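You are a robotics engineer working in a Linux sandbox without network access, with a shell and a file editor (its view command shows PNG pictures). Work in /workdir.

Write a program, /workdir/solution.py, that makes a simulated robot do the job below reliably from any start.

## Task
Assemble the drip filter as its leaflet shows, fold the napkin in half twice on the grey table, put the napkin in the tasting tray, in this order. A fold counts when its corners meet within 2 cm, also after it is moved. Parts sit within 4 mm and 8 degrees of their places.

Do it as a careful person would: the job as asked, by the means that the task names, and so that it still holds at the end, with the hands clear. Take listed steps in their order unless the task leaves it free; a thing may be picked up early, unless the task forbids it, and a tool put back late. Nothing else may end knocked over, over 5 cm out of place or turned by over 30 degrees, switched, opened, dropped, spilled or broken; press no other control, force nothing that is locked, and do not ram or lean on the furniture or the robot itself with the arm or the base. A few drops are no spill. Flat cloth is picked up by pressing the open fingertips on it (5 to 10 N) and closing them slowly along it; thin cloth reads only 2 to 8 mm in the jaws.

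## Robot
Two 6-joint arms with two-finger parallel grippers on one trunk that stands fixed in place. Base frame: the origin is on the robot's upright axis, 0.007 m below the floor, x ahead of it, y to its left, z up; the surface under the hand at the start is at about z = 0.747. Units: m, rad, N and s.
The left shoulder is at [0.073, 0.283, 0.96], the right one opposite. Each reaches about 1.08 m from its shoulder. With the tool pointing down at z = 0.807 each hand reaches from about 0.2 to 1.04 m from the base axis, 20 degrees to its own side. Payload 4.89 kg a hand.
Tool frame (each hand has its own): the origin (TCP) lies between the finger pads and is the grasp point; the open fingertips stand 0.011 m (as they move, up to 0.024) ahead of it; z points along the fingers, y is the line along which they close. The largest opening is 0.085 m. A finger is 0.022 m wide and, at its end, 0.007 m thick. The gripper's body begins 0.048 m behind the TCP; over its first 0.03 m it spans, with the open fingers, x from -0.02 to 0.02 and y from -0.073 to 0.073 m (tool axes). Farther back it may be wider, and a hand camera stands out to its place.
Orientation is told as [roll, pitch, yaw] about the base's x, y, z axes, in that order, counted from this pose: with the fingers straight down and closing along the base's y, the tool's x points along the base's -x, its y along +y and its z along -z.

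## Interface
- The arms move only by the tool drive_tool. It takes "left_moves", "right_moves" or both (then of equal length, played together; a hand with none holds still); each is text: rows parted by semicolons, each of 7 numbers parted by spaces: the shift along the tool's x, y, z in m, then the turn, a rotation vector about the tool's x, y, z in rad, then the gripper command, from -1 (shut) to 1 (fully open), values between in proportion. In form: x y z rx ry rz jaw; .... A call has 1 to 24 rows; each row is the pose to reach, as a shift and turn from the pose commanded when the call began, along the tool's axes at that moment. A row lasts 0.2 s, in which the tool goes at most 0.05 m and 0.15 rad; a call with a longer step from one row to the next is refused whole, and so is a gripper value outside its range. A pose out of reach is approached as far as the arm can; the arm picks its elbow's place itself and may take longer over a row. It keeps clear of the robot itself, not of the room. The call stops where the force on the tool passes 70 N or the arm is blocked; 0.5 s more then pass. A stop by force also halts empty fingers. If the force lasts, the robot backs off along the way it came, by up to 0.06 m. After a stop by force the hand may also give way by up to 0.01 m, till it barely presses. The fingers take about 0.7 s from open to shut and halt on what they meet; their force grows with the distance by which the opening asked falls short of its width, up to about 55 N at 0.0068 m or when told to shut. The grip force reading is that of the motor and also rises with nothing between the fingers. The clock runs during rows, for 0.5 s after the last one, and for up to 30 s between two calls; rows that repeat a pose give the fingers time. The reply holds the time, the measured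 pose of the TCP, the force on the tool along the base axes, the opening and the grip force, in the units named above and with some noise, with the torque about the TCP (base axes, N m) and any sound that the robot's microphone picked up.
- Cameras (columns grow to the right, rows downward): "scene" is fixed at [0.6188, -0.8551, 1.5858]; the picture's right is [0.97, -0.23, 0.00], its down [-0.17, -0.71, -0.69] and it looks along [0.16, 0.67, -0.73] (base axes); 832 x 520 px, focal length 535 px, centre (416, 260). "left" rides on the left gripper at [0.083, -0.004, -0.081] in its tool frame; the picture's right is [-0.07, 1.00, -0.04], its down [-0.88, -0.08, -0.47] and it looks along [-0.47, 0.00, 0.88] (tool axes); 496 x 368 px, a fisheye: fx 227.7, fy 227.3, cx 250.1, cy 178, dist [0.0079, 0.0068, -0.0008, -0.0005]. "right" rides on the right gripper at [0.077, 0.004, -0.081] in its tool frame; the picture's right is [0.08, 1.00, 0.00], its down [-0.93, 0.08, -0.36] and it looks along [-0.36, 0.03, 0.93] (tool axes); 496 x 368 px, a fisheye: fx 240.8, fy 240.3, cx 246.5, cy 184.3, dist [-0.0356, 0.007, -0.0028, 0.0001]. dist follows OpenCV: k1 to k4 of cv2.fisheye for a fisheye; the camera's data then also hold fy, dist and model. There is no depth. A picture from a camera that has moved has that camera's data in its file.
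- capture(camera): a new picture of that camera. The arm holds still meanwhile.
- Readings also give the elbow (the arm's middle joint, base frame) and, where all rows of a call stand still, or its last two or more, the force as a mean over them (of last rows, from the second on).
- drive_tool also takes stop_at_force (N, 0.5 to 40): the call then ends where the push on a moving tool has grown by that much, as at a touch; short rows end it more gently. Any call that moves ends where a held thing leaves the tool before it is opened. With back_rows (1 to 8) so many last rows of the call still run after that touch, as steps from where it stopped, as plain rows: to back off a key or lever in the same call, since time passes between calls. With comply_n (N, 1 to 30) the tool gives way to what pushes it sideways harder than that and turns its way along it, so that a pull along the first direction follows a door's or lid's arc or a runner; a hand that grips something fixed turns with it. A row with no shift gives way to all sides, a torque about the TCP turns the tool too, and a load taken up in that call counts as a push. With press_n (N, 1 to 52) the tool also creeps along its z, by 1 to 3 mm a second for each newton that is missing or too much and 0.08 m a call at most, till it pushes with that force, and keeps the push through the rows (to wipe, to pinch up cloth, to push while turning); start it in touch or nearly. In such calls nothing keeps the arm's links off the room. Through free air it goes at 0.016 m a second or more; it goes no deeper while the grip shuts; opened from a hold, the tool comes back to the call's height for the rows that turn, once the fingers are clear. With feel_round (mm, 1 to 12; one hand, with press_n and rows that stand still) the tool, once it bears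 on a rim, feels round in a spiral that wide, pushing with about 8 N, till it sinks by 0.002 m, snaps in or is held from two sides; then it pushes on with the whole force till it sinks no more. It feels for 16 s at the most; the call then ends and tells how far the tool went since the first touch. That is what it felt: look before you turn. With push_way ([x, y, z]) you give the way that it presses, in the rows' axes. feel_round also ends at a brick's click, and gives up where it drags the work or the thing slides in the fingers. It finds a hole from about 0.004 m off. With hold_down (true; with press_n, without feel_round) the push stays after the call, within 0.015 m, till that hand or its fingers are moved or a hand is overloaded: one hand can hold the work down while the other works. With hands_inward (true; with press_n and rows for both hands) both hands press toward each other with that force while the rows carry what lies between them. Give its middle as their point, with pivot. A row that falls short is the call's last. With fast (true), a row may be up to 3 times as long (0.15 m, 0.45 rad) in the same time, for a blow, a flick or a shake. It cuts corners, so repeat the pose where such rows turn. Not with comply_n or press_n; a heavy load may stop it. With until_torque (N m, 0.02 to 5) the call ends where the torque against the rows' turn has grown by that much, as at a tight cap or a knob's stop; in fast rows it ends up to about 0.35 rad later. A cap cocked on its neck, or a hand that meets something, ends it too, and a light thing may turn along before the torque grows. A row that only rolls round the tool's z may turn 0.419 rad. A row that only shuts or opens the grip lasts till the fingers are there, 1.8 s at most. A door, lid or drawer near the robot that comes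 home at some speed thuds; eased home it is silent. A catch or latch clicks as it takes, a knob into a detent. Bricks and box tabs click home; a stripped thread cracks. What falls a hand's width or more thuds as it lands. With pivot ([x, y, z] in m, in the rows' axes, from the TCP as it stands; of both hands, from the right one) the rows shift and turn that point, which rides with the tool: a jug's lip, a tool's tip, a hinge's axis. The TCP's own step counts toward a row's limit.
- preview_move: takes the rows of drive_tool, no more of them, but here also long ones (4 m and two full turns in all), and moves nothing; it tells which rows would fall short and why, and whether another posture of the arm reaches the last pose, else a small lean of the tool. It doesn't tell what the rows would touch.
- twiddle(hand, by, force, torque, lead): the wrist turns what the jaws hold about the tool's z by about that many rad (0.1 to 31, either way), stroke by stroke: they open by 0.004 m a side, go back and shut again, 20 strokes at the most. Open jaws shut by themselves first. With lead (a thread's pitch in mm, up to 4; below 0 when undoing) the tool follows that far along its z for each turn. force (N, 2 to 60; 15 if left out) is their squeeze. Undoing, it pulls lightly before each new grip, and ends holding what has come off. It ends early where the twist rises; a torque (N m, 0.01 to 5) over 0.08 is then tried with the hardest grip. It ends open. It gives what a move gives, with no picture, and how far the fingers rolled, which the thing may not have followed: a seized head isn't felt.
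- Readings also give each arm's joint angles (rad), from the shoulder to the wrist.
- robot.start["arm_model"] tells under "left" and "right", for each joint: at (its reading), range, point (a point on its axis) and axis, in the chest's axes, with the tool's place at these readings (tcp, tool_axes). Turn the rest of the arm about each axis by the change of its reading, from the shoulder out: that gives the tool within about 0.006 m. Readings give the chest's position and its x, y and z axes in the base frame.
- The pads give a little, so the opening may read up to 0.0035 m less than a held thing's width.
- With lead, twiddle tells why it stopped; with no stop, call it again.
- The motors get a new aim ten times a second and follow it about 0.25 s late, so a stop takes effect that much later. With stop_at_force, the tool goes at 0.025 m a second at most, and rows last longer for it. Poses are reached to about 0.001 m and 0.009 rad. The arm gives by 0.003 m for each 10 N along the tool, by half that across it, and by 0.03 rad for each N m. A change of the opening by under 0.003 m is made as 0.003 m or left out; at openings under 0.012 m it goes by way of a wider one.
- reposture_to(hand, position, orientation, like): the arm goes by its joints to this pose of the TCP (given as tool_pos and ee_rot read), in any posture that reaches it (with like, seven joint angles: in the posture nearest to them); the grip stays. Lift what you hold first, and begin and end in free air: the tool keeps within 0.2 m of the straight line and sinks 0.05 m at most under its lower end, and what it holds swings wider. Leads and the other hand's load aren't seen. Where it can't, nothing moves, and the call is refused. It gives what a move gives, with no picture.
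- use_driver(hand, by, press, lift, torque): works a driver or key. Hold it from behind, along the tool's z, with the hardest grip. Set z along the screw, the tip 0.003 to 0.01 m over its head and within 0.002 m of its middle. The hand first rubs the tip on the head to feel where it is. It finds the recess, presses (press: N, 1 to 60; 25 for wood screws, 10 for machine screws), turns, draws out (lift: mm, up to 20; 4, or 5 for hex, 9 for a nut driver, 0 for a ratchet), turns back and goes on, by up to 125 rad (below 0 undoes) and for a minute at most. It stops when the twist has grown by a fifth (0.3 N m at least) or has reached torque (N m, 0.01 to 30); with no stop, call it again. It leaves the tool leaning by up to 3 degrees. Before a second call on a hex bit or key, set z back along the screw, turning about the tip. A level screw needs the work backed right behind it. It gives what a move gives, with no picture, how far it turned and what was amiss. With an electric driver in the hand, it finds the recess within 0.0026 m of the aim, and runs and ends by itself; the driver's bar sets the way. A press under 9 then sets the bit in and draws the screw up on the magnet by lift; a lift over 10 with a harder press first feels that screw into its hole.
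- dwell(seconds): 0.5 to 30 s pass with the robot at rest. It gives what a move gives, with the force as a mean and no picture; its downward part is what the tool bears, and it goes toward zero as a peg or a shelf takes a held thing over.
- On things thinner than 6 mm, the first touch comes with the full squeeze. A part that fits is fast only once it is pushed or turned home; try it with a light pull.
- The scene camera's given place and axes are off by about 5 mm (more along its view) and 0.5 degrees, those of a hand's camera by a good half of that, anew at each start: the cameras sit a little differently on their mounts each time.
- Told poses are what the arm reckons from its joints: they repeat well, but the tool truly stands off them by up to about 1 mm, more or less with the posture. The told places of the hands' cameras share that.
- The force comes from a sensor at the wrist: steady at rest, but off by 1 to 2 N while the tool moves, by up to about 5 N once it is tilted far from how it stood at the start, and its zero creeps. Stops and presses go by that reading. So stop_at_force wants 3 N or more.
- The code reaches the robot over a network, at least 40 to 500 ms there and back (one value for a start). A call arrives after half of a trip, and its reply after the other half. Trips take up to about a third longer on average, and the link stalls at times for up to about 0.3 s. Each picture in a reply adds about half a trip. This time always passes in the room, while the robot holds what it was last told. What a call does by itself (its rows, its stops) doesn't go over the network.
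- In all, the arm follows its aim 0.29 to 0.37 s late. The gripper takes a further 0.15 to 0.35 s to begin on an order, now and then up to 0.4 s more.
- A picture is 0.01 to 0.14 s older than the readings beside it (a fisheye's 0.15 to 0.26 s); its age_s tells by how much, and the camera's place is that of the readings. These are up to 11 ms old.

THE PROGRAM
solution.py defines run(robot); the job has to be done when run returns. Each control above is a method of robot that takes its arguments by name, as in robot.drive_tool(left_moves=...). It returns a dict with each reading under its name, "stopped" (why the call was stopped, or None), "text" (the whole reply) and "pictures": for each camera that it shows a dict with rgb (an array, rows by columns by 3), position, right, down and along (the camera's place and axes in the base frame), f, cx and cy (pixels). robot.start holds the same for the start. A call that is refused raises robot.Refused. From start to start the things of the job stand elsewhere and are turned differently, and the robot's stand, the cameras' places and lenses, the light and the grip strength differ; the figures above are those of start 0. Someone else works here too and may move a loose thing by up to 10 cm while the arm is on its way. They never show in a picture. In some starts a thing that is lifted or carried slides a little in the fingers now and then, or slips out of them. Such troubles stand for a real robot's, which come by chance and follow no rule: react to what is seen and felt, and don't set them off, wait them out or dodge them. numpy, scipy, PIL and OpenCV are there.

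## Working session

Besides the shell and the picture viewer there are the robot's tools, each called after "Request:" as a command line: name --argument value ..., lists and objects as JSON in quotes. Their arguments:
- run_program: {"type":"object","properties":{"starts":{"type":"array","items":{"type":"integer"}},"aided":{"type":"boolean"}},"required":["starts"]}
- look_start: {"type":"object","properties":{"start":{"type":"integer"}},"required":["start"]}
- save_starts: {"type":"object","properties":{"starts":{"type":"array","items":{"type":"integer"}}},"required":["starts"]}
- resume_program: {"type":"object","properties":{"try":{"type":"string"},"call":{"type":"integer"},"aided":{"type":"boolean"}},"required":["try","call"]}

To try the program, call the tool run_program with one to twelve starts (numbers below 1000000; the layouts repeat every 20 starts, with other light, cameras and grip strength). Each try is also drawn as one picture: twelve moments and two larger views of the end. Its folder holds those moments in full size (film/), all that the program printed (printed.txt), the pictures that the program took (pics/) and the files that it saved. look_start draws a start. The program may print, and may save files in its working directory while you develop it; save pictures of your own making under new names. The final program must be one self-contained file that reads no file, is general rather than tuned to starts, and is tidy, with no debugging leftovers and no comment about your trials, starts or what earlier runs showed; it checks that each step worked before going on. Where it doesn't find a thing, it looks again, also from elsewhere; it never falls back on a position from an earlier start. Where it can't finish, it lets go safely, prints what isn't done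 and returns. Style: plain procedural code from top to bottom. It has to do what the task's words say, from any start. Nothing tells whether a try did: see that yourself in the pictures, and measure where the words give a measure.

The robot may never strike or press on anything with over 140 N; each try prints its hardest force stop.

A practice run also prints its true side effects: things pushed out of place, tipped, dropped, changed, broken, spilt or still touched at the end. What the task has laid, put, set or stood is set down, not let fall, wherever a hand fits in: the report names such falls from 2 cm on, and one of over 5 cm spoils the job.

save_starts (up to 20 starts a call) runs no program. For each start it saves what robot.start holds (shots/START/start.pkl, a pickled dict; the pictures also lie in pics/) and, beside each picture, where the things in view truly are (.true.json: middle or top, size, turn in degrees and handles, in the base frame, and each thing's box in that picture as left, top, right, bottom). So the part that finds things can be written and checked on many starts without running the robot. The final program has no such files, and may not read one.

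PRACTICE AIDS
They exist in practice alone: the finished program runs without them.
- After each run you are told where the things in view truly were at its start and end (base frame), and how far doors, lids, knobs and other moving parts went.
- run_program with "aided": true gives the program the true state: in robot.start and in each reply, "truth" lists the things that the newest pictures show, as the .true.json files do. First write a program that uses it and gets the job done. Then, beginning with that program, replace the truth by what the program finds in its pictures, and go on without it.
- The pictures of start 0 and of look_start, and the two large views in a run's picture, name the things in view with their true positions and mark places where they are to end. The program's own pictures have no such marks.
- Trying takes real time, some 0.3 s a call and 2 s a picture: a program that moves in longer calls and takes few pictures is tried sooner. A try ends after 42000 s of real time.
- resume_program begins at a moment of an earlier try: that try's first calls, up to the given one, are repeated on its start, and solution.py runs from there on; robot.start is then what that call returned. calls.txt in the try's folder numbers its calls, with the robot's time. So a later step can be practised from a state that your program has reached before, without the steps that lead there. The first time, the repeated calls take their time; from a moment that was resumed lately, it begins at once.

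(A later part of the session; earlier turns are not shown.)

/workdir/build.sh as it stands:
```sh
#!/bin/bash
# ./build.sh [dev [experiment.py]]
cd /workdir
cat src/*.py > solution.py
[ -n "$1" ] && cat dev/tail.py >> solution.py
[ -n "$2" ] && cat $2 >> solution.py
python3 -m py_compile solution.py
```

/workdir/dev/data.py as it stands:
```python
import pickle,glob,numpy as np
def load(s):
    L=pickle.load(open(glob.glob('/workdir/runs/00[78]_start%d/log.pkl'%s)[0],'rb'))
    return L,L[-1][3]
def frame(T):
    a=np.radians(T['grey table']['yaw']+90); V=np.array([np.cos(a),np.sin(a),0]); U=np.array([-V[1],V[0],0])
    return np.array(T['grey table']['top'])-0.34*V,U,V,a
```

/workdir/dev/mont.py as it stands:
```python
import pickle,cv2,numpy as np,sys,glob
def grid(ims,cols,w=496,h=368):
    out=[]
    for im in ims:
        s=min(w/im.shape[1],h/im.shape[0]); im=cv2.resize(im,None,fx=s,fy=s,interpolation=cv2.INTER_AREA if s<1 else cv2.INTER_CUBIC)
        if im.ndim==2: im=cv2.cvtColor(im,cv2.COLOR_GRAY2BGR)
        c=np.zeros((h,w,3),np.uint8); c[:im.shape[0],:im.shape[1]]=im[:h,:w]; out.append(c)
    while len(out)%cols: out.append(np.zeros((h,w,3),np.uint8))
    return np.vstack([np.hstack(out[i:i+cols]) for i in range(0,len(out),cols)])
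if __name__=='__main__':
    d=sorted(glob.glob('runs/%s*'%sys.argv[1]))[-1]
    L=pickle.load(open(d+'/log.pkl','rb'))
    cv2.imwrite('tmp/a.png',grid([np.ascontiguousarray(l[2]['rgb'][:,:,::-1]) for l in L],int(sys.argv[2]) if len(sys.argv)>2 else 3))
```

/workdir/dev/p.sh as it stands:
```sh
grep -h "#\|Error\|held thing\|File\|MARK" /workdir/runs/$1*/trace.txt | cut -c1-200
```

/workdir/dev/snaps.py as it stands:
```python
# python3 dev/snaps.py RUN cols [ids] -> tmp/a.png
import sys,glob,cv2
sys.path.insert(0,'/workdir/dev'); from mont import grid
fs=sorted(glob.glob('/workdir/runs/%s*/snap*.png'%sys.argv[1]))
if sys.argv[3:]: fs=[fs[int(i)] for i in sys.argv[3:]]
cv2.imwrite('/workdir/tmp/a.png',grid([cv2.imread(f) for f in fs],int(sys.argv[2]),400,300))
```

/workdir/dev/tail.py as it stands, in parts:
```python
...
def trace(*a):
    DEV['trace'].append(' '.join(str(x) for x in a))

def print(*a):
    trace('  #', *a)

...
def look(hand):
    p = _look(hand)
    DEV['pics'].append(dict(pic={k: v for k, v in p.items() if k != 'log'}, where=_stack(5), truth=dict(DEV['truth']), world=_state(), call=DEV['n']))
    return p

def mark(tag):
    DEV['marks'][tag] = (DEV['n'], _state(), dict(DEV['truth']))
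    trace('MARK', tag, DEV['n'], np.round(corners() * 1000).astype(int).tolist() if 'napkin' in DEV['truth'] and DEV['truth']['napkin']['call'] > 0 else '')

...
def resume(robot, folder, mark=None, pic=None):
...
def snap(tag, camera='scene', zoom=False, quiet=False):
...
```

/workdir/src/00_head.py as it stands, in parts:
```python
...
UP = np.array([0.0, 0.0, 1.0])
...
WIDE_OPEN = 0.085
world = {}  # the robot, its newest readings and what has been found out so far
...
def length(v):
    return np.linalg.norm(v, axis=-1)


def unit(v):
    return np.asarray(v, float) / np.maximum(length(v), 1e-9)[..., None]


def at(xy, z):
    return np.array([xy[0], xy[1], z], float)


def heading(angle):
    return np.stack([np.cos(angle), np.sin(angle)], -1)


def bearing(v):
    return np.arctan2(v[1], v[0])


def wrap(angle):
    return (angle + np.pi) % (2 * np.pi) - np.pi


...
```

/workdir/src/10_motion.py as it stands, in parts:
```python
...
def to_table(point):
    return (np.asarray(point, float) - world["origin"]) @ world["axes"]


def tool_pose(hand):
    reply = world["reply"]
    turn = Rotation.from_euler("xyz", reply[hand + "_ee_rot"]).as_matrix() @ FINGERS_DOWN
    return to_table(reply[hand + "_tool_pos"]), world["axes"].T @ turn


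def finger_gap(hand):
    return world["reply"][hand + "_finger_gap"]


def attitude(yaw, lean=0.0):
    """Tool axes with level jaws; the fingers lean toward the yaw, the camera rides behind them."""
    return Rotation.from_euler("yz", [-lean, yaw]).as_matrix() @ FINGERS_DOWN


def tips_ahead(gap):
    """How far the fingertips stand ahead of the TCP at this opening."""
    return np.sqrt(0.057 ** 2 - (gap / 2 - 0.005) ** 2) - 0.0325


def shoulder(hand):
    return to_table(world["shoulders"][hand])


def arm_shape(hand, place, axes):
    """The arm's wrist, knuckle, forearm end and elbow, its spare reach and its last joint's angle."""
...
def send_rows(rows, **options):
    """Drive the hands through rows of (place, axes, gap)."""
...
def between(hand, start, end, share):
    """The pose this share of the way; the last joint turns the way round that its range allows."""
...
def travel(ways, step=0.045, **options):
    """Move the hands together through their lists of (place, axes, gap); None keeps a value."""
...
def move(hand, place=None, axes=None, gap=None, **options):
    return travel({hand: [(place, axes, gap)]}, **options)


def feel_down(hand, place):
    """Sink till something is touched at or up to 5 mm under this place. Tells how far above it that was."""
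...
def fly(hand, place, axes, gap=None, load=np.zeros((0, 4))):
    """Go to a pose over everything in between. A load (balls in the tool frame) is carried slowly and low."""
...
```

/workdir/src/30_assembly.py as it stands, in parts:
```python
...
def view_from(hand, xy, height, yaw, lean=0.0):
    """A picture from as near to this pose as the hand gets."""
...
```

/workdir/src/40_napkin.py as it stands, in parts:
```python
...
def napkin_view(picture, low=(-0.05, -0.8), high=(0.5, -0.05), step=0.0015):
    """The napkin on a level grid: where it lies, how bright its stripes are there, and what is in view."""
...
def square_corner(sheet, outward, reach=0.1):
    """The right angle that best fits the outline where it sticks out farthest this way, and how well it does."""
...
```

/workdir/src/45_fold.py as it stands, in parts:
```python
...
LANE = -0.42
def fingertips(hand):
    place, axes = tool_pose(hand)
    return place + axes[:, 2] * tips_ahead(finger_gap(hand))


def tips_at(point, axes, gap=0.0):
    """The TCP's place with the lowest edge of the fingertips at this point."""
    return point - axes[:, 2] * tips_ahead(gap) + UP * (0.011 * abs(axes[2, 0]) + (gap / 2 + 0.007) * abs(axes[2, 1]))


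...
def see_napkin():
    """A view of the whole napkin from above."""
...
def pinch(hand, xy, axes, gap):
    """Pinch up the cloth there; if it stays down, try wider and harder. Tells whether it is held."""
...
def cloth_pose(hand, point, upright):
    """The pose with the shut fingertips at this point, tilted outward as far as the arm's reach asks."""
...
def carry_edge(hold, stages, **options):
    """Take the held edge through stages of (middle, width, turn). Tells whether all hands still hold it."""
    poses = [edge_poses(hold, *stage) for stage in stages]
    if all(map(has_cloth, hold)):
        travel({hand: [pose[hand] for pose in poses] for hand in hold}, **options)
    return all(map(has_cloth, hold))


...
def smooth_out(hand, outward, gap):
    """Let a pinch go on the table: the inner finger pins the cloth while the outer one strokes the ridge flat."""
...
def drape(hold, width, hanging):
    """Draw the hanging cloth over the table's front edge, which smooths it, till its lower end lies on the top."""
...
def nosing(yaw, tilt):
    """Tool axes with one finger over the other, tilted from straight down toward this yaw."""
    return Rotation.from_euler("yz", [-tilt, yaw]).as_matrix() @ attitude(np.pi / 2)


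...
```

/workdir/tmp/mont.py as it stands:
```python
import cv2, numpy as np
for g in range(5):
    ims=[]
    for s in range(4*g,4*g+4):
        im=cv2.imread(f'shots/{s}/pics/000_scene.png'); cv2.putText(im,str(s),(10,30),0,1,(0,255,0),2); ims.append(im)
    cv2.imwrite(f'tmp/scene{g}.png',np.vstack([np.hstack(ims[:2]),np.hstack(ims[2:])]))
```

```bash
cd /workdir && cat > tmp/t9.py <<'E'
exec(open('/workdir/dev/off.py').read())
def q4(place,axes):
    (wrist,knuckle,forearm,elbow),spare,spin=arm_shape('right',place,axes)
    root=shoulder('right'); out=unit(at((elbow-root)[:2],0))
    if out@(forearm-root)<0: out=-out
    f=forearm-elbow
    a=np.arctan2(f@out,f[2])%(2*np.pi)
    pitch=np.arctan2(axes[:,2]@out,-axes[2,2])
    return a+pitch,0.817-spare, length((forearm-root)[:2])
world.update(pickle.load(open('runs/026_start21/marks.pkl','rb'))['end'][1])
for l in open('runs/027_start21/trace.txt'):
    if l.startswith('  #'):
        w=l.split(); y,yaw,tilt,x=map(float,w[1:5])
        if tilt>1.45: continue
        axes = nosing(yaw, tilt); place = np.array([x, y, -0.01]) - 0.02 * axes[:, 2]
        print(y,yaw,tilt,x,np.round(q4(place,axes),2),' '.join(w[5:])[40:70])
for d in sorted(glob.glob('runs/00[78]_start*')):
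    log=pickle.load(open(d+'/log.pkl','rb'))
    tr=log[0][3]; tr=tr['things'] if isinstance(tr,dict) and 'things' in tr else tr
    t=[x for x in (tr.values() if isinstance(tr,dict) else tr) if x['name']=='grey table']
    print(d,t[:1]); break
for d in sorted(glob.glob('runs/01[56]_start*')):
    m=pickle.load(open(d+'/marks.pkl','rb'))['end']; world.update(m[1]); t=m[2]['grey table']
    print(d,{k:(np.round(to_table(v),4) if k in('centre','top') else v) for k,v in t.items() if k!='box'}, np.degrees(bearing(world['axes'][:,0])))
E
python3 tmp/t9.py
```

```text
-0.42 0.0 0.8 -0.01 [4.06 0.3  0.27] 
-0.42 0.0 0.8 -0.06 [4.16 0.26 0.23] 
-0.42 0.0 1.0 -0.01 [4.39 0.31 0.26] 
-0.42 0.0 1.0 -0.06 [4.5  0.28 0.22] 
-0.42 0.0 1.2 -0.01 [4.68 0.35 0.26] 
-0.42 0.0 1.2 -0.06 [4.77 0.32 0.23] 
-0.42 0.0 1.4 -0.01 [4.9  0.39 0.27] 1: joint 4 at its end (1 is at
-0.42 0.0 1.4 -0.06 [4.99 0.37 0.24] 1: joint 4 at its end (1 is at
-0.42 0.6 1.3 -0.01 [4.94 0.33 0.2 ] 1: joint 4 at its end (1 is at
-0.42 0.6 1.3 -0.06 [5.13 0.3  0.15] 1: joint 4 at its end (1 is at
-0.55 0.0 0.8 -0.01 [4.36 0.23 0.19] 
-0.55 0.0 0.8 -0.06 [4.59 0.19 0.14] 1: the arm would meet the robo
-0.55 0.0 1.0 -0.01 [4.74 0.25 0.18] 
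-0.55 0.0 1.0 -0.06 [4.98 0.21 0.12] 1: the arm would meet the robo
-0.55 0.0 1.2 -0.01 [5.03 0.29 0.17] 1: joint 4 at its end (1 is at
-0.55 0.0 1.2 -0.06 [5.24 0.26 0.12] 1: the arm would meet the robo
-0.55 0.0 1.4 -0.01 [5.23 0.34 0.17] 1: joint 4 at its end (1 is at
-0.55 0.0 1.4 -0.06 [5.42 0.31 0.12] 1: joint 4 at its end (1 is at
-0.55 0.6 1.3 -0.01 [4.77 0.28 0.15] 1: the arm would meet the robo
-0.55 0.6 1.3 -0.06 [4.75 0.21 0.06] 1: the arm would meet the robo
runs/007_start20 [{'name': 'grey table', 'top': [0.942, -0.001, 0.747], 'size': [0.93, 0.68], 'yaw': -78.0}]
runs/015_start20 {'name': 'grey table', 'top': array([ 3.538e-01, -4.715e-01, -2.000e-04]), 'size': [0.93, 0.68], 'yaw': -78.0, 'call': 147} 12.261296815799652
runs/015_start21 {'name': 'grey table', 'top': array([ 3.471e-01, -4.728e-01,  4.000e-04]), 'size': [0.93, 0.68], 'yaw': -99.0, 'call': 185} -8.880845824527745
runs/015_start24 {'name': 'grey table', 'top': array([ 0.3503, -0.4699,  0.0006]), 'size': [0.93, 0.68], 'yaw': -99.0, 'call': 178} -9.05273316306699
runs/015_start29 {'name': 'grey table', 'top': array([ 3.512e-01, -4.689e-01, -2.000e-04]), 'size': [0.93, 0.68], 'yaw': -103.0, 'call': 301} -12.834254610930426
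runs/015_start31 {'name': 'grey table', 'top': array([ 0.3533, -0.4669,  0.0009]), 'size': [0.93, 0.68], 'yaw': -79.0, 'call': 125} 10.02676141478944
runs/015_start35 {'name': 'grey table', 'top': array([ 3.513e-01, -4.773e-01,  1.000e-04]), 'size': [0.93, 0.68], 'yaw': -96.0, 'call': 203} -5.958761069360541
runs/016_start24 {'name': 'grey table', 'top': array([ 0.3503, -0.4709,  0.0005]), 'size': [0.93, 0.68], 'yaw': -99.0, 'call': 453} -9.05273316306699
runs/016_start29 {'name': 'grey table', 'top': array([ 3.512e-01, -4.689e-01, -3.000e-04]), 'size': [0.93, 0.68], 'yaw': -103.0, 'call': 247} -12.834254610930426
runs/016_start31 {'name': 'grey table', 'top': array([ 0.3533, -0.4669,  0.0009]), 'size': [0.93, 0.68], 'yaw': -79.0, 'call': 167} 10.02676141478944
```

```bash
cd /workdir && grep -n "MARK\|slid\|put_in_tray" runs/026_start21/trace.txt | cut -c1-190 | head -30; tail -5 runs/026_start21/calls.txt
```

```text
6:MARK fold_back0 343 [[296, -583, 20], [299, -257, 13], [37, -264, 0], [45, -592, 0]]
27:MARK drop_cloth0 358 [[30, -589, 9], [26, -263, 6], [23, -262, 0], [29, -588, 0]]
31:MARK see_napkin0 361 [[30, -589, 9], [26, -263, 6], [23, -262, 0], [29, -588, 0]]
37:MARK fold_twice0 366 [[30, -589, 9], [26, -263, 6], [23, -262, 0], [29, -588, 0]]
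60:MARK fold_back1 383 [[36, -485, 2], [267, -490, 47], [274, -500, 39], [36, -481, 13]]
80:MARK drop_cloth1 397 [[40, -496, 2], [38, -480, 8], [40, -480, 7], [34, -492, 8]]
84:MARK see_napkin1 400 [[40, -496, 2], [38, -480, 8], [40, -480, 7], [34, -492, 8]]
89:MARK put_in_tray0 404 [[40, -496, 2], [38, -480, 8], [40, -480, 7], [34, -492, 8]]
90:405 931s fly<put_in_tray<wrapped R [ 0.0759 -0.4066  0.0428] g0.0847 F[0.7, -0.4, 0.0] 
91:406 934s feel_down<put_in_tray<wrapped R [ 0.0761 -0.4066  0.0137] g0.0847 F[0.4, -0.5, 1.6] stopped in row 12 (right hand): the force on the tool changed by as much as was asked; the com
92:407 937s put_in_tray<wrapped<experiment R [ 0.0203 -0.4142  0.0139] g0.0847 F[1.4, -0.8, 2.6] 
93:408 938s put_in_tray<wrapped<experiment R [ 0.02   -0.4144  0.0827] g0.0847 F[0.2, -0.5, -0.4] 
94:409 pic 8 right snap<put_in_tray<wrapped
95:  # slid 409 [[-26, -498, -11], [-27, -483, 8], [-31, -485, 0], [-30, -493, -9]] 0.24 top 20
96:410 941s put_in_tray<wrapped<experiment R [-0.0429 -0.4146  0.0935] g0.0781 F[1.6, -3.3, 1.5] 
97:411 944s put_in_tray<wrapped<experiment R [-0.0682 -0.4123  0.0966] g0.0719 F[1.7, -5.2, 2.9] 
98:412 945s put_in_tray<wrapped<experiment R [-0.0519 -0.411   0.0658] g0.0719 F[1.7, -5.1, 2.9] 
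99:413 pic 8 right snap<put_in_tray<wrapped
101:414 950s work_fingers<put_in_tray<wrapped R [-0.0602 -0.4106  0.0678] g0.0000 F[1.6, -4.9, 2.6] 
102:415 951s put_in_tray<wrapped<experiment R [-0.0602 -0.4106  0.0678] g0.0000 F[1.8, -4.9, 2.5] 
103:416 pic 8 right snap<put_in_tray<wrapped
106:417 956s put_in_tray<wrapped<experiment R [ 0.0076 -0.4139  0.2145] g0.0000 F[0.6, -2.1, 0.7] 
107:418 pic 8 scene snap<put_in_tray<wrapped
109:419 pic 8 right snap<put_in_tray<wrapped
111:420 959s put_in_tray<wrapped<experiment R [ 0.1859 -0.6035  0.2195] g0.0000 F[0.8, -1.5, 1.0] 
112:421 962s put_in_tray<wrapped<experiment R [ 0.3633 -0.7925  0.2248] g0.0000 F[0.5, -1.9, 0.9] 
113:422 964s put_in_tray<wrapped<experiment R [ 0.3635 -0.7929  0.1749] g0.0000 F[0.9, -2.1, 1.0] 
114:423 966s put_in_tray<wrapped<experiment R [ 0.2634 -0.8047  0.0931] g0.0000 F[0.9, -2.9, 1.7] 
115:424 pic 8 scene snap<put_in_tray<wrapped
117:425 968s put_in_tray<wrapped<experiment R [ 0.1797 -0.8168  0.0624] g0.0000 F[0.8, -2.5, 1.5] 
430 973.0 s drive_tool
431 973.0 s capture
432 978.2 s drive_tool
433 978.3 s capture
434 978.4 s capture
```

```bash
cd /workdir && cat > dev/e10.py <<'E'

def under(point, axes, gap):
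    return point - axes[:, 2] * tips_ahead(gap) + axes[:, 1] * np.sign(axes[2, 1]) * gap / 2, axes, gap

def experiment(robot):
    resume(robot, '026_start21', mark='put_in_tray0')
    world['jaws']['right'] = WIDE_OPEN
    hand = 'right'; y = -0.42
    axes = nosing(0, 1.1)
    travel({hand: [under(np.array([-0.055, y, 0.05]), axes, 0.07), under(np.array([-0.055, y, -0.035]), axes, 0.07)]})
    travel({hand: [under(np.array([-0.006, y, -0.035]), axes, 0.07), under(np.array([-0.006, y, 0.0]), axes, 0.05)]}, stop_at_force=5)
    snap('before', 'right')
    send_rows({hand: [under(np.array([-0.006, y, 0.0]), axes, g) for g in np.linspace(0.045, 0, 10)]})
    snap('shut', 'right'); print(finger_gap(hand), world["reply"]["right_wrist_force"])
    travel({hand: [under(np.array([0.0, y, 0.04]), axes, 0), cloth_pose(hand, np.array([0.02, y, 0.19]), nosing(0, 0.5))]}, step=0.02)
    snap('high'); snap('high', 'right')
    middle, yaw, size = world["tray"]
    print(world['tray'])
    for ahead, z, tilt in ((size / 2 + 0.02, 0.2, 0.5), (size / 2 + 0.02, 0.15, 0.5), (0.03, 0.07, 0.75), (-0.055, 0.04, 0.75), (-0.06, 0.018, 0.75)):
        move(hand, *cloth_pose(hand, at(middle + ahead * heading(yaw), z), nosing(yaw, tilt)), step=0.02)
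        if z < 0.1: snap('lay')
    place, axes = tool_pose(hand)
    move(hand, place + 0.008 * UP, gap=0.022)
    move(hand, place + 0.01 * UP - 0.07 * axes[:, 2], step=0.01)
    snap('off')
    view_from("right", (0.22, -0.8), 0.27, 0.0)
    snap('end', 'right')
E
./build.sh dev dev/e10.py
```

```text
(no output)
```

Request:
resume_program --try "026_start21" --call 409 --aided true

```text
start 21: the program ran to its end; ended at 975 s after 24 calls; force stops 0; side effects: none; picture: runs/028_start21/film.png
truly, at the start (base frame, m): coaster middle [0.883, -0.217, 0.745], turned 8.0 degrees; tasting glass middle [0.803, 0.074, 0.78], turned 91.0 degrees; filter plate middle [0.649, -0.033, 0.747], turned 79.0 degrees; filter cup middle [0.793, -0.008, 0.765], turned 93.0 degrees; filter press middle [1.009, -0.011, 0.759], turned 173.0 degrees; filter lid middle [0.739, -0.179, 0.753], turned 1.0 degrees; napkin middle [0.768, -0.386, 0.752], its own corners [[0.743, -0.342, 0.738], [0.806, -0.292, 0.746], [0.874, -0.362, 0.738], [0.673, -0.476, 0.738]], 33% lying open; grey table top [0.897, -0.352, 0.738], turned -99.0 degrees; tasting tray top [0.75, -0.667, 0.742], turned -92.0 degrees; tasting tray middle [0.75, -0.667, 0.751], turned -92.0 degrees; tower lid middle [0.715, 0.188, 0.752], turned -91.0 degrees
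truly, at the end (base frame, m): coaster middle [0.867, 0.071, 0.745], turned -10.0 degrees; tasting glass middle [0.868, 0.071, 0.786], turned 103.0 degrees; filter plate middle [0.868, 0.071, 0.831], turned 95.0 degrees; filter cup middle [0.868, 0.07, 0.857], turned 69.0 degrees; filter lid middle [0.868, 0.069, 0.892], turned 20.0 degrees; napkin middle [0.73, -0.663, 0.747], its own corners [[0.651, -0.741, 0.744], [0.656, -0.731, 0.76], [0.651, -0.733, 0.755], [0.65, -0.739, 0.755]], 26% lying open; grey table top [0.897, -0.352, 0.738], turned -99.0 degrees; tasting tray top [0.75, -0.667, 0.743], turned -92.0 degrees; tasting tray middle [0.75, -0.667, 0.751], turned -92.0 degrees
```

```bash
cd /workdir && cut -c1-170 runs/028*/trace.txt; python3 dev/snaps.py 028 3
```

```text
405 939s resume<experiment L [-0.2143  0.2847  0.3216] g0.0845 F[0.0, 0.0, -0.1] R [ 0.0197 -0.4143  0.0827] g0.0847 F[0.5, -0.7, -0.6] 
406 943s experiment R [-0.0531 -0.4206  0.0043] g0.0708 F[1.5, -4.3, 2.6] 
407 946s experiment R [-0.0092 -0.4196  0.008 ] g0.0499 F[-9.3, -3.1, 5.3] stopped in row 3 (right hand): the force on the tool changed by as much as was asked; the comma
408 pic 0 right snap<experiment
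  # before 408 [[-26, -498, -9], [-26, -482, 11], [-31, -485, 3], [-31, -492, -5]] 0.24 top 23
409 949s experiment R [-0.0231 -0.4201  0.0131] g0.0040 F[2.9, -3.9, 12.1] 
410 pic 0 right snap<experiment
  # shut 410 [[-30, -497, 0], [-25, -480, 25], [-33, -483, 18], [-31, -492, 12]] 0.25 top 25
  # 0.004 [2.9, -3.9, 12.1]
411 952s experiment R [ 0.01   -0.4196  0.2111] g0.0029 F[0.8, -1.9, 0.2] 
412 pic 0 scene snap<experiment
  # high 412 [[-30, -473, 188], [24, -481, 222], [9, -482, 222], [-14, -486, 204]] 0.11 top 222
413 pic 0 right snap<experiment
  # high 413 [[-30, -473, 188], [24, -481, 222], [9, -482, 222], [-14, -486, 204]] 0.1 top 222
  # (array([ 0.2504, -0.807 ]), np.float64(0.12750941493049817), 0.21211008727550507)
414 956s experiment R [ 0.1874 -0.6057  0.2178] g0.0029 F[0.6, -1.6, 0.2] 
415 959s experiment R [ 0.3634 -0.7923  0.2241] g0.0029 F[1.0, -1.6, 0.5] 
416 961s experiment R [ 0.3638 -0.7931  0.1747] g0.0029 F[0.9, -1.8, 0.7] 
417 963s experiment R [ 0.2635 -0.805   0.0927] g0.0029 F[0.8, -2.8, 1.7] 
418 pic 0 scene snap<experiment
  # lay 418 [[250, -875, 67], [280, -865, 107], [270, -867, 104], [253, -876, 77]] 0.21 top 107
419 965s experiment R [ 0.1797 -0.8162  0.0622] g0.0029 F[1.0, -2.8, 1.5] 
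420 pic 0 scene snap<experiment
  # lay 420 [[166, -886, 35], [197, -876, 76], [186, -879, 73], [170, -887, 47]] 0.23 top 76
421 966s experiment R [ 0.1743 -0.8173  0.0412] g0.0029 F[0.7, -2.6, 1.9] 
422 pic 0 scene snap<experiment
  # lay 422 [[162, -887, 15], [186, -878, 54], [179, -880, 52], [166, -890, 29]] 0.24 top 54
423 968s experiment R [ 0.1743 -0.8171  0.0484] g0.0216 F[0.4, -2.8, 1.6] 
424 970s experiment R [ 0.1273 -0.8228  0.102 ] g0.0216 F[0.9, -2.8, 1.5] 
425 pic 0 scene snap<experiment
  # off 425 [[164, -895, 6], [167, -884, 22], [163, -887, 17], [163, -893, 17]] 0.26 top 27
426 975s fly<view_from<experiment R [ 0.2194 -0.7995  0.2712] g0.0851 F[0.5, -0.8, -0.4] 
427 pic 0 right look<look<view_from
428 pic 1 right snap<experiment
  # end 428 [[164, -895, 6], [167, -884, 22], [163, -887, 17], [163, -893, 17]] 0.26 top 27
MARK end 428 [[164, -895, 6], [167, -884, 22], [163, -887, 17], [163, -893, 17]]
cpu 0
```

View /workdir/tmp/a.png

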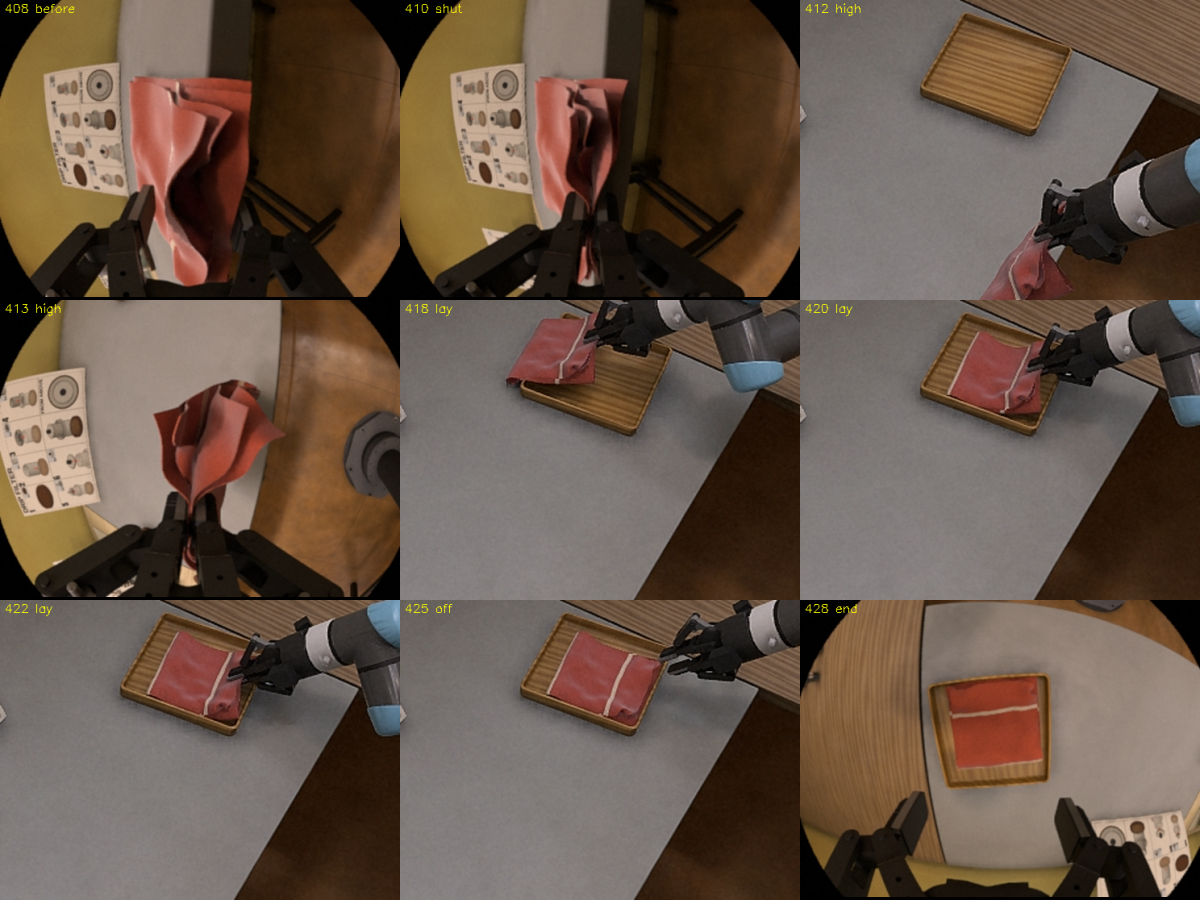

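```bash
cd /workdir; sed -n 37,84p runs/026_start21/trace.txt | cut -c1-215; grep -h "down\|ironed\|ends\|MARK fold_back" runs/025_start21/trace.txt | grep "#\|MARK" | cut -c1-200
```

```text
MARK fold_twice0 366 [[30, -589, 9], [26, -263, 6], [23, -262, 0], [29, -588, 0]]
367 842s fly<pinch_corners<fold_twice R [ 0.0331 -0.2924  0.1156] g0.0425 F[0.7, -1.7, 0.7] 
368 pic 3 right look<look<pinch_corners
  # closer [-3.  -1.5]
369 844s pinch<pinch_corners<fold_twice R [ 0.0279 -0.2908  0.0544] g0.0425 F[1.0, -1.6, 0.8] 
370 845s pinch<pinch_corners<fold_twice R [ 0.0279 -0.2908  0.0368] g0.0425 F[0.7, -1.8, 0.6] 
371 847s feel_down<pinch<pinch_corners R [ 0.0276 -0.2907  0.0258] g0.0425 F[0.5, -1.8, 1.9] stopped in row 6 (right hand): the force on the tool changed by as much as was asked; the commanded pose now lies on the r
372 860s pinch<pinch_corners<fold_twice R [ 0.0278 -0.2907  0.0273] g0.0015 F[-0.8, -2.8, 9.1] 
  # right pinch [ 0.0362 -0.2906] 1.5
373 865s fly<pinch_corners<fold_twice L [-0.0481  0.0418  0.1251] g0.0680 F[0.0, 0.6, 0.0] 
374 869s fly<pinch_corners<fold_twice L [ 0.1748 -0.2838  0.1147] g0.0431 F[0.3, 0.7, 0.7] 
375 pic 4 left look<look<pinch_corners
  # closer [-9.5 12.5]
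376 870s pinch<pinch_corners<fold_twice L [ 0.1664 -0.272   0.053 ] g0.0431 F[0.2, 0.1, 0.2] 
377 872s pinch<pinch_corners<fold_twice L [ 0.1663 -0.2719  0.0335] g0.0425 F[0.2, 0.3, 0.5] 
378 874s feel_down<pinch<pinch_corners L [ 0.1661 -0.2717  0.0242] g0.0425 F[0.1, 0.5, 0.9] stopped in row 6 (left hand): the force on the tool changed by as much as was asked; the commanded pose now lies on the row
379 878s pinch<pinch_corners<fold_twice L [ 0.1664 -0.2723  0.026 ] g0.0015 F[-0.3, -0.6, 6.7] 
  # left pinch [ 0.1662 -0.2718] 1.5
380 882s carry_edge<lift_edge<fold_twice L [ 0.1321 -0.2896  0.263 ] g0.0015 F[0.0, 0.3, -0.4] R [ 0.0175 -0.3705  0.269 ] g0.0015 F[0.6, -1.1, 0.7] 
381 885s carry_edge<lift_edge<fold_twice L [ 0.0296 -0.3556  0.3535] g0.0015 F[0.5, 0.1, -0.8] R [ 0.0288 -0.4945  0.3571] g0.0015 F[-0.8, 0.1, 1.1] 
  # drape [ 0.28   -0.42    0.0522]
382 888s carry_edge<drape<fold_twice L [ 0.0416 -0.3536  0.0744] g0.0015 F[0.0, 0.1, -0.3] R [ 0.0393 -0.4935  0.0758] g0.0015 F[-0.4, -0.2, 1.9] 
383 891s carry_edge<drape<fold_twice L [ 0.2698 -0.3487  0.0791] g0.0015 F[0.6, -0.7, -0.2] R [ 0.2794 -0.4935  0.0797] g0.0015 F[-0.7, 0.6, 1.6] 
MARK fold_back1 383 [[36, -485, 2], [267, -490, 47], [274, -500, 39], [36, -481, 13]]
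384 893s carry_edge<fold_back<wrapped L [ 0.2142 -0.3515  0.1459] g0.0015 F[1.1, -0.1, -0.4] R [ 0.219  -0.4951  0.1463] g0.0015 F[-0.5, -0.2, 1.5] 
385 pic 5 left look<look<fold_back
386 pic 6 right look<look<fold_back
  # ends [(array([ 0.0355, -0.325 ]), np.float64(1.0)), (array([ 0.0336, -0.4847]), np.float64(0.95))] 0.13033579635113096
387 897s carry_edge<fold_back<wrapped L [ 0.0833 -0.3403  0.0347] g0.0015 F[0.3, 0.3, 0.2] R [ 0.0808 -0.4795  0.0378] g0.0015 F[-0.4, -0.3, 1.8] 
388 pic 7 right snap<fold_back<wrapped
  # down 388 [[35, -486, 2], [67, -476, 7], [71, -485, 2], [31, -482, 4]] 0.24 top 32
  # [ 0.0833 -0.3405  0.0103]
389 899s feel_down<smooth_out<fold_back L [ 0.0835 -0.3403  0.0276] g0.0015 F[-0.4, 0.0, 1.4] stopped in row 6 (left hand): the force on the tool changed by as much as was asked; the commanded pose now lies on the r
390 900s feel_down<smooth_out<fold_back L [ 0.0836 -0.3403  0.0276] g0.0015 F[-0.3, -0.1, 1.4] stopped in row 3 (left hand): the force on the tool changed by as much as was asked; the commanded pose now lies on the 
391 903s smooth_out<fold_back<wrapped L [ 0.0581 -0.34    0.0246] g0.0504 F[0.8, 0.1, 0.6] 
392 904s smooth_out<fold_back<wrapped L [ 0.058  -0.3396  0.054 ] g0.0504 F[0.4, 0.6, 0.0] 
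  # [ 0.0818 -0.4699  0.0156]
393 906s feel_down<smooth_out<fold_back R [ 0.0813 -0.4792  0.0292] g0.0015 F[-0.8, -0.4, 3.4] stopped in row 5 (right hand): the force on the tool changed by as much as was asked; the commanded pose now lies on the
394 907s feel_down<smooth_out<fold_back R [ 0.0813 -0.4792  0.0292] g0.0015 F[-1.1, -0.5, 3.4] stopped in row 3 (right hand): the force on the tool changed by as much as was asked; the commanded pose now lies on the
395 909s smooth_out<fold_back<wrapped R [ 0.0557 -0.478   0.0272] g0.0504 F[-0.3, -0.5, 1.6] 
396 911s smooth_out<fold_back<wrapped R [ 0.0558 -0.4779  0.0575] g0.0504 F[-0.8, -0.4, 1.2] 
397 pic 7 right snap<fold_back<wrapped
  # ironed 397 [[40, -496, 2], [38, -480, 8], [40, -480, 7], [34, -492, 8]] 0.25 top 23
MARK drop_cloth1 397 [[40, -496, 2], [38, -480, 8], [40, -480, 7], [34, -492, 8]]
398 912s drop_cloth<wrapped<fold_twice L [ 0.058  -0.3396  0.0537] g0.0504 F[0.4, 0.3, -0.4] R [ 0.0557 -0.4779  0.0573] g0.0504 F[-0.4, -0.6, 1.2] 
399 914s drop_cloth<wrapped<fold_twice L [ 0.058  -0.3396  0.0537] g0.0304 F[0.3, 0.4, -0.1] R [ 0.0557 -0.4779  0.0573] g0.0304 F[-0.4, -0.6, 1.1] 
400 916s drop_cloth<wrapped<fold_twice L [ 0.0578 -0.3398  0.1432] g0.0304 F[-0.1, 0.4, -1.0] R [ 0.0553 -0.4778  0.1469] g0.0304 F[-0.5, -0.5, 1.4] 
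MARK see_napkin1 400 [[40, -496, 2], [38, -480, 8], [40, -480, 7], [34, -492, 8]]
MARK fold_back0 343 [[297, -583, 19], [299, -256, 13], [37, -265, 0], [46, -592, 0]]
  # ends [(array([ 0.0306, -0.2657]), np.float64(1.0)), (array([ 0.0452, -0.5895]), np.float64(0.96))] 0.295
  # down 348 [[68, -590, 4], [52, -268, 3], [30, -269, 0], [43, -593, 0]] 0.48 top 31
  # ironed 357 [[31, -590, 10], [21, -266, 5], [21, -265, 0], [32, -591, 0]] 0.5 top 13
MARK fold_back1 381 [[34, -497, 2], [266, -492, 47], [268, -505, 42], [32, -492, 11]]
  # ends [(array([ 0.0287, -0.3365]), np.float64(0.96)), (array([ 0.0315, -0.4969]), np.float64(0.96))] 0.13249839261373153
  # down 386 [[33, -499, 2], [65, -489, 6], [66, -501, 3], [29, -493, 4]] 0.25 top 30
  # ironed 394 [[33, -500, 2], [39, -487, 10], [36, -496, 4], [30, -494, 4]] 0.25 top 20
```

```bash
cd /workdir && cat > dev/e11.py <<'E'

def experiment(robot):
    resume(robot, '026_start21', mark='fold_twice0')
    hand = 'right'; gap = 0.042; a = 0.07
    sheet = napkin_view(look(hand))
    c = square_corner(sheet, 0.75 * np.pi)
    along, across = c['ways']
    print(c)
    axes = attitude(bearing(across))
    xy = c['tip'] + a * across + (gap / 2 + 0.009) * along
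    fly(hand, tips_at(at(xy, 0.09), axes), axes, gap)
    pinch(hand, xy, axes, gap)
    snap('pinched', hand)
    move(hand, tips_at(at(xy, 0.06), axes))
    snap('up', hand)
    hold = {hand: attitude(np.pi / 2)}
    turn = wrap(bearing(across) - np.pi / 2)
    carry_edge(hold, [(at(xy + 0.1 * along, 0.2), 0, turn), (at(xy + 0.13 * along, 0.33), 0, turn), (np.array([0.03, LANE, 0.33]), 0, 0)], step=0.035)
    snap('high')
    drape(hold, 0, 0.29)
    snap('draped')
    carry_edge(hold, [((0.22, LANE, 0.12), 0)], step=0.025)
    snap('back'); snap('back', hand)
    end = square_corner(napkin_view(look(hand), (-0.02, -0.75), (0.2, -0.15), 0.001), -0.75 * np.pi, 0.07)
    print(end)
    deep, left = end['ways']
    turn = wrap(bearing(deep))
    middle = end['tip'] + a * left + (gap + 0.006) * deep
    carry_edge(hold, [(at(middle + 0.04 * heading(turn), 0.085), 0, turn), (at(middle, 0.055), 0, turn)], step=0.012)
    snap('over', hand)
    carry_edge(hold, [(at(middle, 0.01), 0, turn)], step=0.012)
    snap('down', hand)
    smooth_out(hand, -deep, gap + 0.008)
    snap('ironed', hand)
    see_napkin()
    snap('end', hand, True)
E
./build.sh dev dev/e11.py
```

```text
(no output)
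```

Request:
resume_program --try "026_start21" --call 366 --aided true

```text
start 21: the program ran to its end; ended at 892 s after 33 calls; force stops 0; side effects: none; picture: runs/029_start21/film.png
truly, at the start (base frame, m): coaster middle [0.883, -0.217, 0.745], turned 8.0 degrees; tasting glass middle [0.803, 0.074, 0.78], turned 91.0 degrees; filter plate middle [0.649, -0.033, 0.747], turned 79.0 degrees; filter cup middle [0.793, -0.008, 0.765], turned 93.0 degrees; filter press middle [1.009, -0.011, 0.759], turned 173.0 degrees; filter lid middle [0.739, -0.179, 0.753], turned 1.0 degrees; napkin middle [0.768, -0.386, 0.752], its own corners [[0.743, -0.342, 0.738], [0.806, -0.292, 0.746], [0.874, -0.362, 0.738], [0.673, -0.476, 0.738]], 33% lying open; grey table top [0.897, -0.352, 0.738], turned -99.0 degrees; tasting tray top [0.75, -0.667, 0.742], turned -92.0 degrees; tasting tray middle [0.75, -0.667, 0.751], turned -92.0 degrees; tower lid middle [0.715, 0.188, 0.752], turned -91.0 degrees
truly, at the end (base frame, m): coaster middle [0.867, 0.071, 0.745], turned -10.0 degrees; tasting glass middle [0.868, 0.071, 0.786], turned 103.0 degrees; filter plate middle [0.868, 0.071, 0.831], turned 95.0 degrees; filter cup middle [0.868, 0.07, 0.857], turned 69.0 degrees; filter lid middle [0.868, 0.069, 0.892], turned 20.0 degrees; napkin middle [0.634, -0.249, 0.747], its own corners [[0.572, -0.284, 0.743], [0.524, -0.301, 0.713], [0.702, -0.111, 0.738], [0.524, -0.308, 0.716]], 25% lying open; grey table top [0.897, -0.352, 0.738], turned -99.0 degrees; tasting tray top [0.75, -0.667, 0.742], turned -92.0 degrees; water vessel middle [0.734, 0.363, 0.778], turned -95.0 degrees; drip filter leaflet middle [1.156, -0.239,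 0.877], turned -101.0 degrees
```

```bash
cd /workdir; bash dev/p.sh 029; python3 dev/snaps.py 029 4
```

```text
  # {'tip': array([ 0.0255, -0.261 ]), 'ways': array([[ 0.0392, -0.9992],
  # right pinch [ 0.0966 -0.2882] 1.5
  # pinched 374 [[21, -566, 5], [39, -259, 5], [27, -259, 0], [30, -575, 0]] 0.47 top 21
  # up 376 [[18, -557, 4], [37, -257, 53], [18, -246, 0], [34, -572, 0]] 0.48 top 75
  # high 379 [[34, -481, 50], [0, -484, 332], [-14, -393, 120], [120, -404, 0]] 0.17 top 347
  # drape [ 0.29 -0.42  0.03]
  # draped 382 [[37, -465, 21], [263, -483, 37], [124, -268, 0], [-27, -481, -20]] 0.45 top 48
  # back 384 [[36, -465, 20], [185, -477, 118], [123, -268, 0], [-29, -480, -19]] 0.36 top 138
  # back 385 [[36, -465, 20], [185, -476, 117], [124, -268, 0], [-29, -480, -19]] 0.36 top 138
  # {'tip': array([-0.0128, -0.5068]), 'ways': array([[ 0.9031,  0.4294],
  # over 388 [[15, -452, 15], [-18, -480, 44], [119, -267, 0], [-29, -483, -18]] 0.23 top 73
  # down 390 [[16, -456, 2], [-30, -454, -4], [119, -268, 0], [-31, -484, -17]] 0.23 top 38
  # ironed 395 [[15, -456, 5], [-29, -480, -25], [117, -265, 0], [-28, -487, -22]] 0.25 top 36
MARK see_napkin0 395 [[15, -456, 5], [-29, -480, -25], [117, -265, 0], [-28, -487, -22]]
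  # end 399 [[15, -456, 5], [-29, -480, -25], [117, -265, 0], [-28, -487, -22]] 0.25 top 36
MARK end 399 [[15, -456, 5], [-29, -480, -25], [117, -265, 0], [-28, -487, -22]]
```

View /workdir/tmp/a.png

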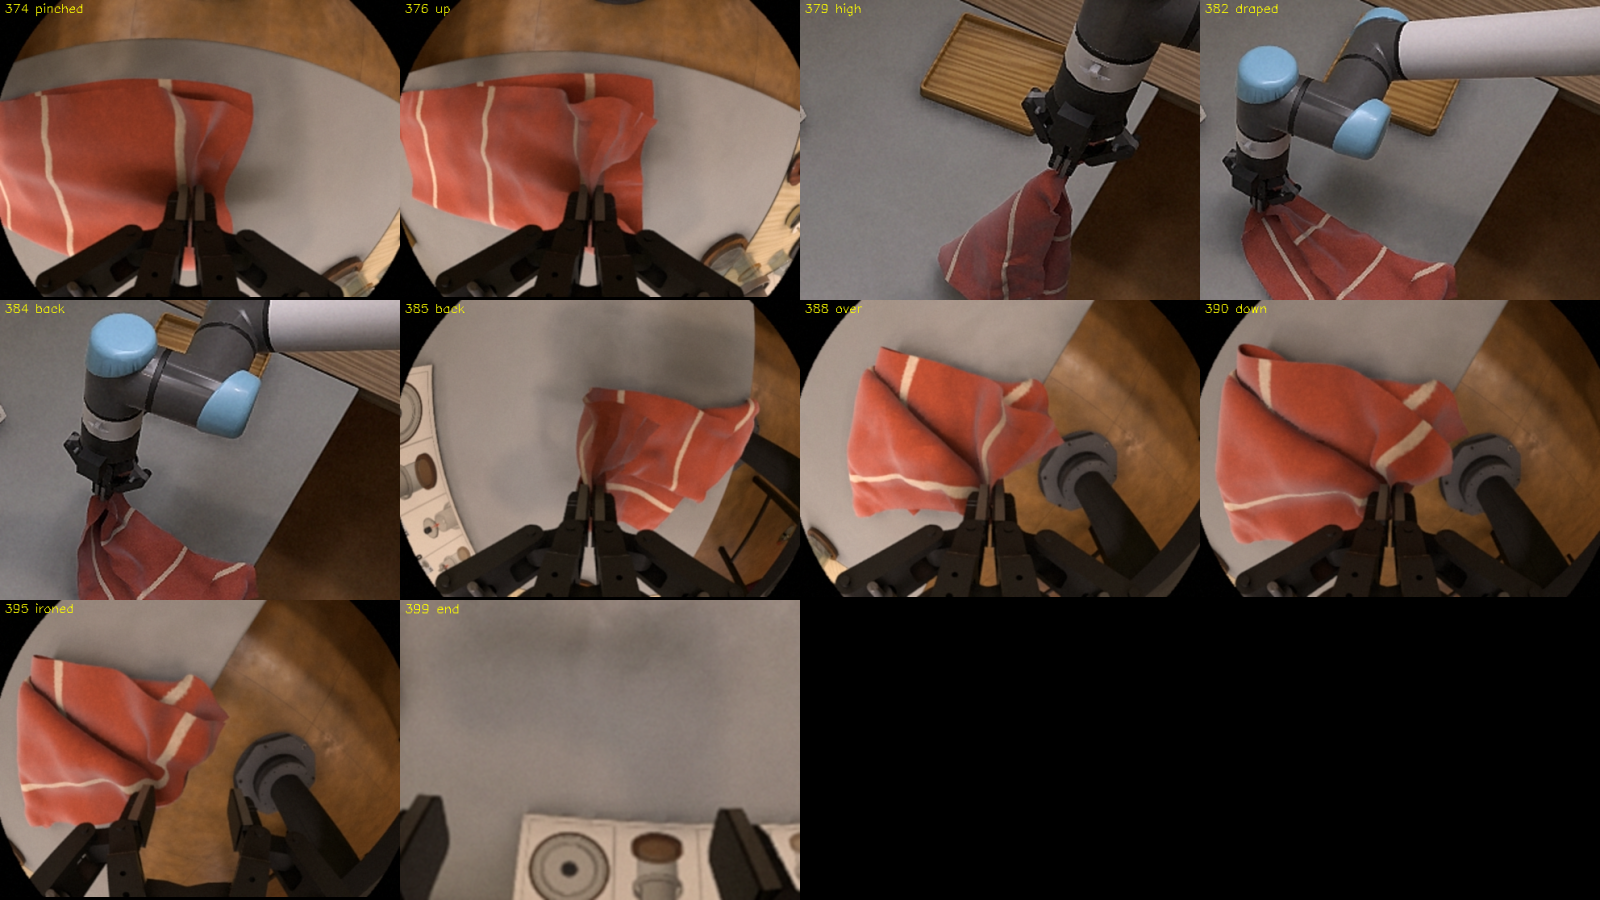

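```bash
cd /workdir; cat > dev/e11.py <<'E'

def under(point, axes, gap):
    return np.asarray(point) - axes[:, 2] * tips_ahead(gap) + axes[:, 1] * np.sign(axes[2, 1]) * gap / 2, axes, gap

def experiment(robot):
    resume(robot, '026_start21', mark='fold_twice0')
    world['origin'] = world['origin'] - 0.003 * world['axes'][:, 0]
    hand = 'right'; Y = -0.40
    sheet = napkin_view(look(hand))
    cs = np.array([square_corner(sheet, k * np.pi)['tip'] for k in (0.75, -0.75, -0.25, 0.25)])
    print(cs)
    turn = wrap(bearing(cs[1] - cs[0]) + np.pi / 2); side = length(cs[1] - cs[0])
    axes = attitude(turn)
    place = tips_at(at(cs.mean(0), 0.003), axes, WIDE_OPEN)
    fly(hand, place + 0.02 * UP, axes, WIDE_OPEN)
    feel_down(hand, place)
    a, b = (*tool_pose(hand), WIDE_OPEN), (at((side / 2 - 0.03, Y), tool_pose(hand)[0][2]), attitude(np.pi / 2), WIDE_OPEN)
    send_rows({hand: [between(hand, a, b, s) for s in np.linspace(0, 1, 24)]}, press_n=3)
    snap('turned')
    move(hand, tool_pose(hand)[0] + 0.05 * UP)
    p = view_from(hand, (0.1, Y), 0.2, np.pi / 2)
    snap('view', hand)
    sheet = napkin_view(p, (-0.08, -0.6), (0.4, -0.2), 0.001)
    cs = np.array([square_corner(sheet, k * np.pi)['tip'] for k in (0.75, -0.75, -0.25, 0.25)])
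    print(cs)
    mark('grip')
    y = cs[1][1] + 0.065
    axes = nosing(0, 1.1)
    travel({hand: [under((-0.055, y, 0.05), axes, 0.07), under((-0.055, y, -0.035), axes, 0.07)]})
    travel({hand: [under((-0.008, y, -0.035), axes, 0.07), under((-0.004, y, 0.0), axes, 0.05)]}, step=0.012)
    snap('before', 'right')
    send_rows({hand: [under((-0.004, y, 0.003), axes, g) for g in np.linspace(0.045, 0, 10)]})
    snap('shut', 'right'); print(finger_gap(hand), world["reply"]["right_wrist_force"])
    def go(stages, step): travel({hand: [cloth_pose(hand, np.array([x, y, z]), nosing(0, t)) for x, z, t in stages]}, step=step)
    go([(0.01, 0.05, 1.0), (0.08, 0.22, 0.3), (0.05, 0.34, 0), (-0.05, 0.34, 0)], 0.035)
    snap('high')
    go([(-0.05, 0.12, 0), (0.04, 0.05, 0)], 0.045)
    go([(0.22, 0.035, 0), (0.29, 0.06, 0)], 0.028)
    snap('draped')
    go([(0.22, 0.13, 0.2)], 0.025)
    snap('back'); snap('back', hand)
    end = square_corner(napkin_view(look(hand), (-0.02, -0.75), (0.2, -0.15), 0.001), -0.75 * np.pi, 0.07)
    print(end['tip'], end['ways'][0], end['own'])
    deep, left = end['ways']
    turn = wrap(bearing(deep))
    depth = -0.004 - cs[:2, 0].mean()
    middle = end['tip'] + 0.065 * left + depth * deep
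    print(middle, depth)
    travel({hand: [cloth_pose(hand, at(middle + d * deep, z), nosing(turn, t)) for d, z, t in ((0.09, 0.1, 0.5), (0.02, 0.05, 0.9), (0.0, 0.02, 0.9), (0, 0.008, 0.9))]}, step=0.012)
    snap('down', hand)
    place, axes = tool_pose(hand); tip = fingertips(hand)
    send_rows({hand: [under(tip, axes, g) for g in np.linspace(0.005, 0.025, 4)]})
    snap('open', hand)
    move(hand, tool_pose(hand)[0] + at(-0.05 * deep, 0.003), step=0.01)
    snap('off', hand)
    view_from(hand, (0.1, Y), 0.2, np.pi / 2)
    snap('end', hand)
E
./build.sh dev dev/e11.py
```

```text
(no output)
```

Request:
resume_program --try "026_start21" --call 366 --aided true

```text
start 21: the program ran to its end; ended at 889 s after 34 calls; force stops 0; side effects: none; picture: runs/030_start21/film.png
truly, at the start (base frame, m): coaster middle [0.883, -0.217, 0.745], turned 8.0 degrees; tasting glass middle [0.803, 0.074, 0.78], turned 91.0 degrees; filter plate middle [0.649, -0.033, 0.747], turned 79.0 degrees; filter cup middle [0.793, -0.008, 0.765], turned 93.0 degrees; filter press middle [1.009, -0.011, 0.759], turned 173.0 degrees; filter lid middle [0.739, -0.179, 0.753], turned 1.0 degrees; napkin middle [0.768, -0.386, 0.752], its own corners [[0.743, -0.342, 0.738], [0.806, -0.292, 0.746], [0.874, -0.362, 0.738], [0.673, -0.476, 0.738]], 33% lying open; grey table top [0.897, -0.352, 0.738], turned -99.0 degrees; tasting tray top [0.75, -0.667, 0.742], turned -92.0 degrees; tasting tray middle [0.75, -0.667, 0.751], turned -92.0 degrees; tower lid middle [0.715, 0.188, 0.752], turned -91.0 degrees
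truly, at the end (base frame, m): coaster middle [0.867, 0.071, 0.745], turned -10.0 degrees; tasting glass middle [0.868, 0.071, 0.786], turned 103.0 degrees; filter plate middle [0.868, 0.071, 0.831], turned 95.0 degrees; filter cup middle [0.868, 0.07, 0.857], turned 69.0 degrees; filter lid middle [0.868, 0.069, 0.892], turned 20.0 degrees; napkin middle [0.641, -0.254, 0.743], its own corners [[0.568, -0.329, 0.738], [0.554, -0.328, 0.742], [0.553, -0.326, 0.738], [0.567, -0.325, 0.74]], 26% lying open; grey table top [0.897, -0.352, 0.738], turned -99.0 degrees; water vessel middle [0.734, 0.363, 0.778], turned -95.0 degrees; knurled dome nut middle [0.738, 0.49, 0.749], turned -96.0 degrees; knurled dome nut middle [0.77, 0.529, 0.749], turned -114.0 degrees
```

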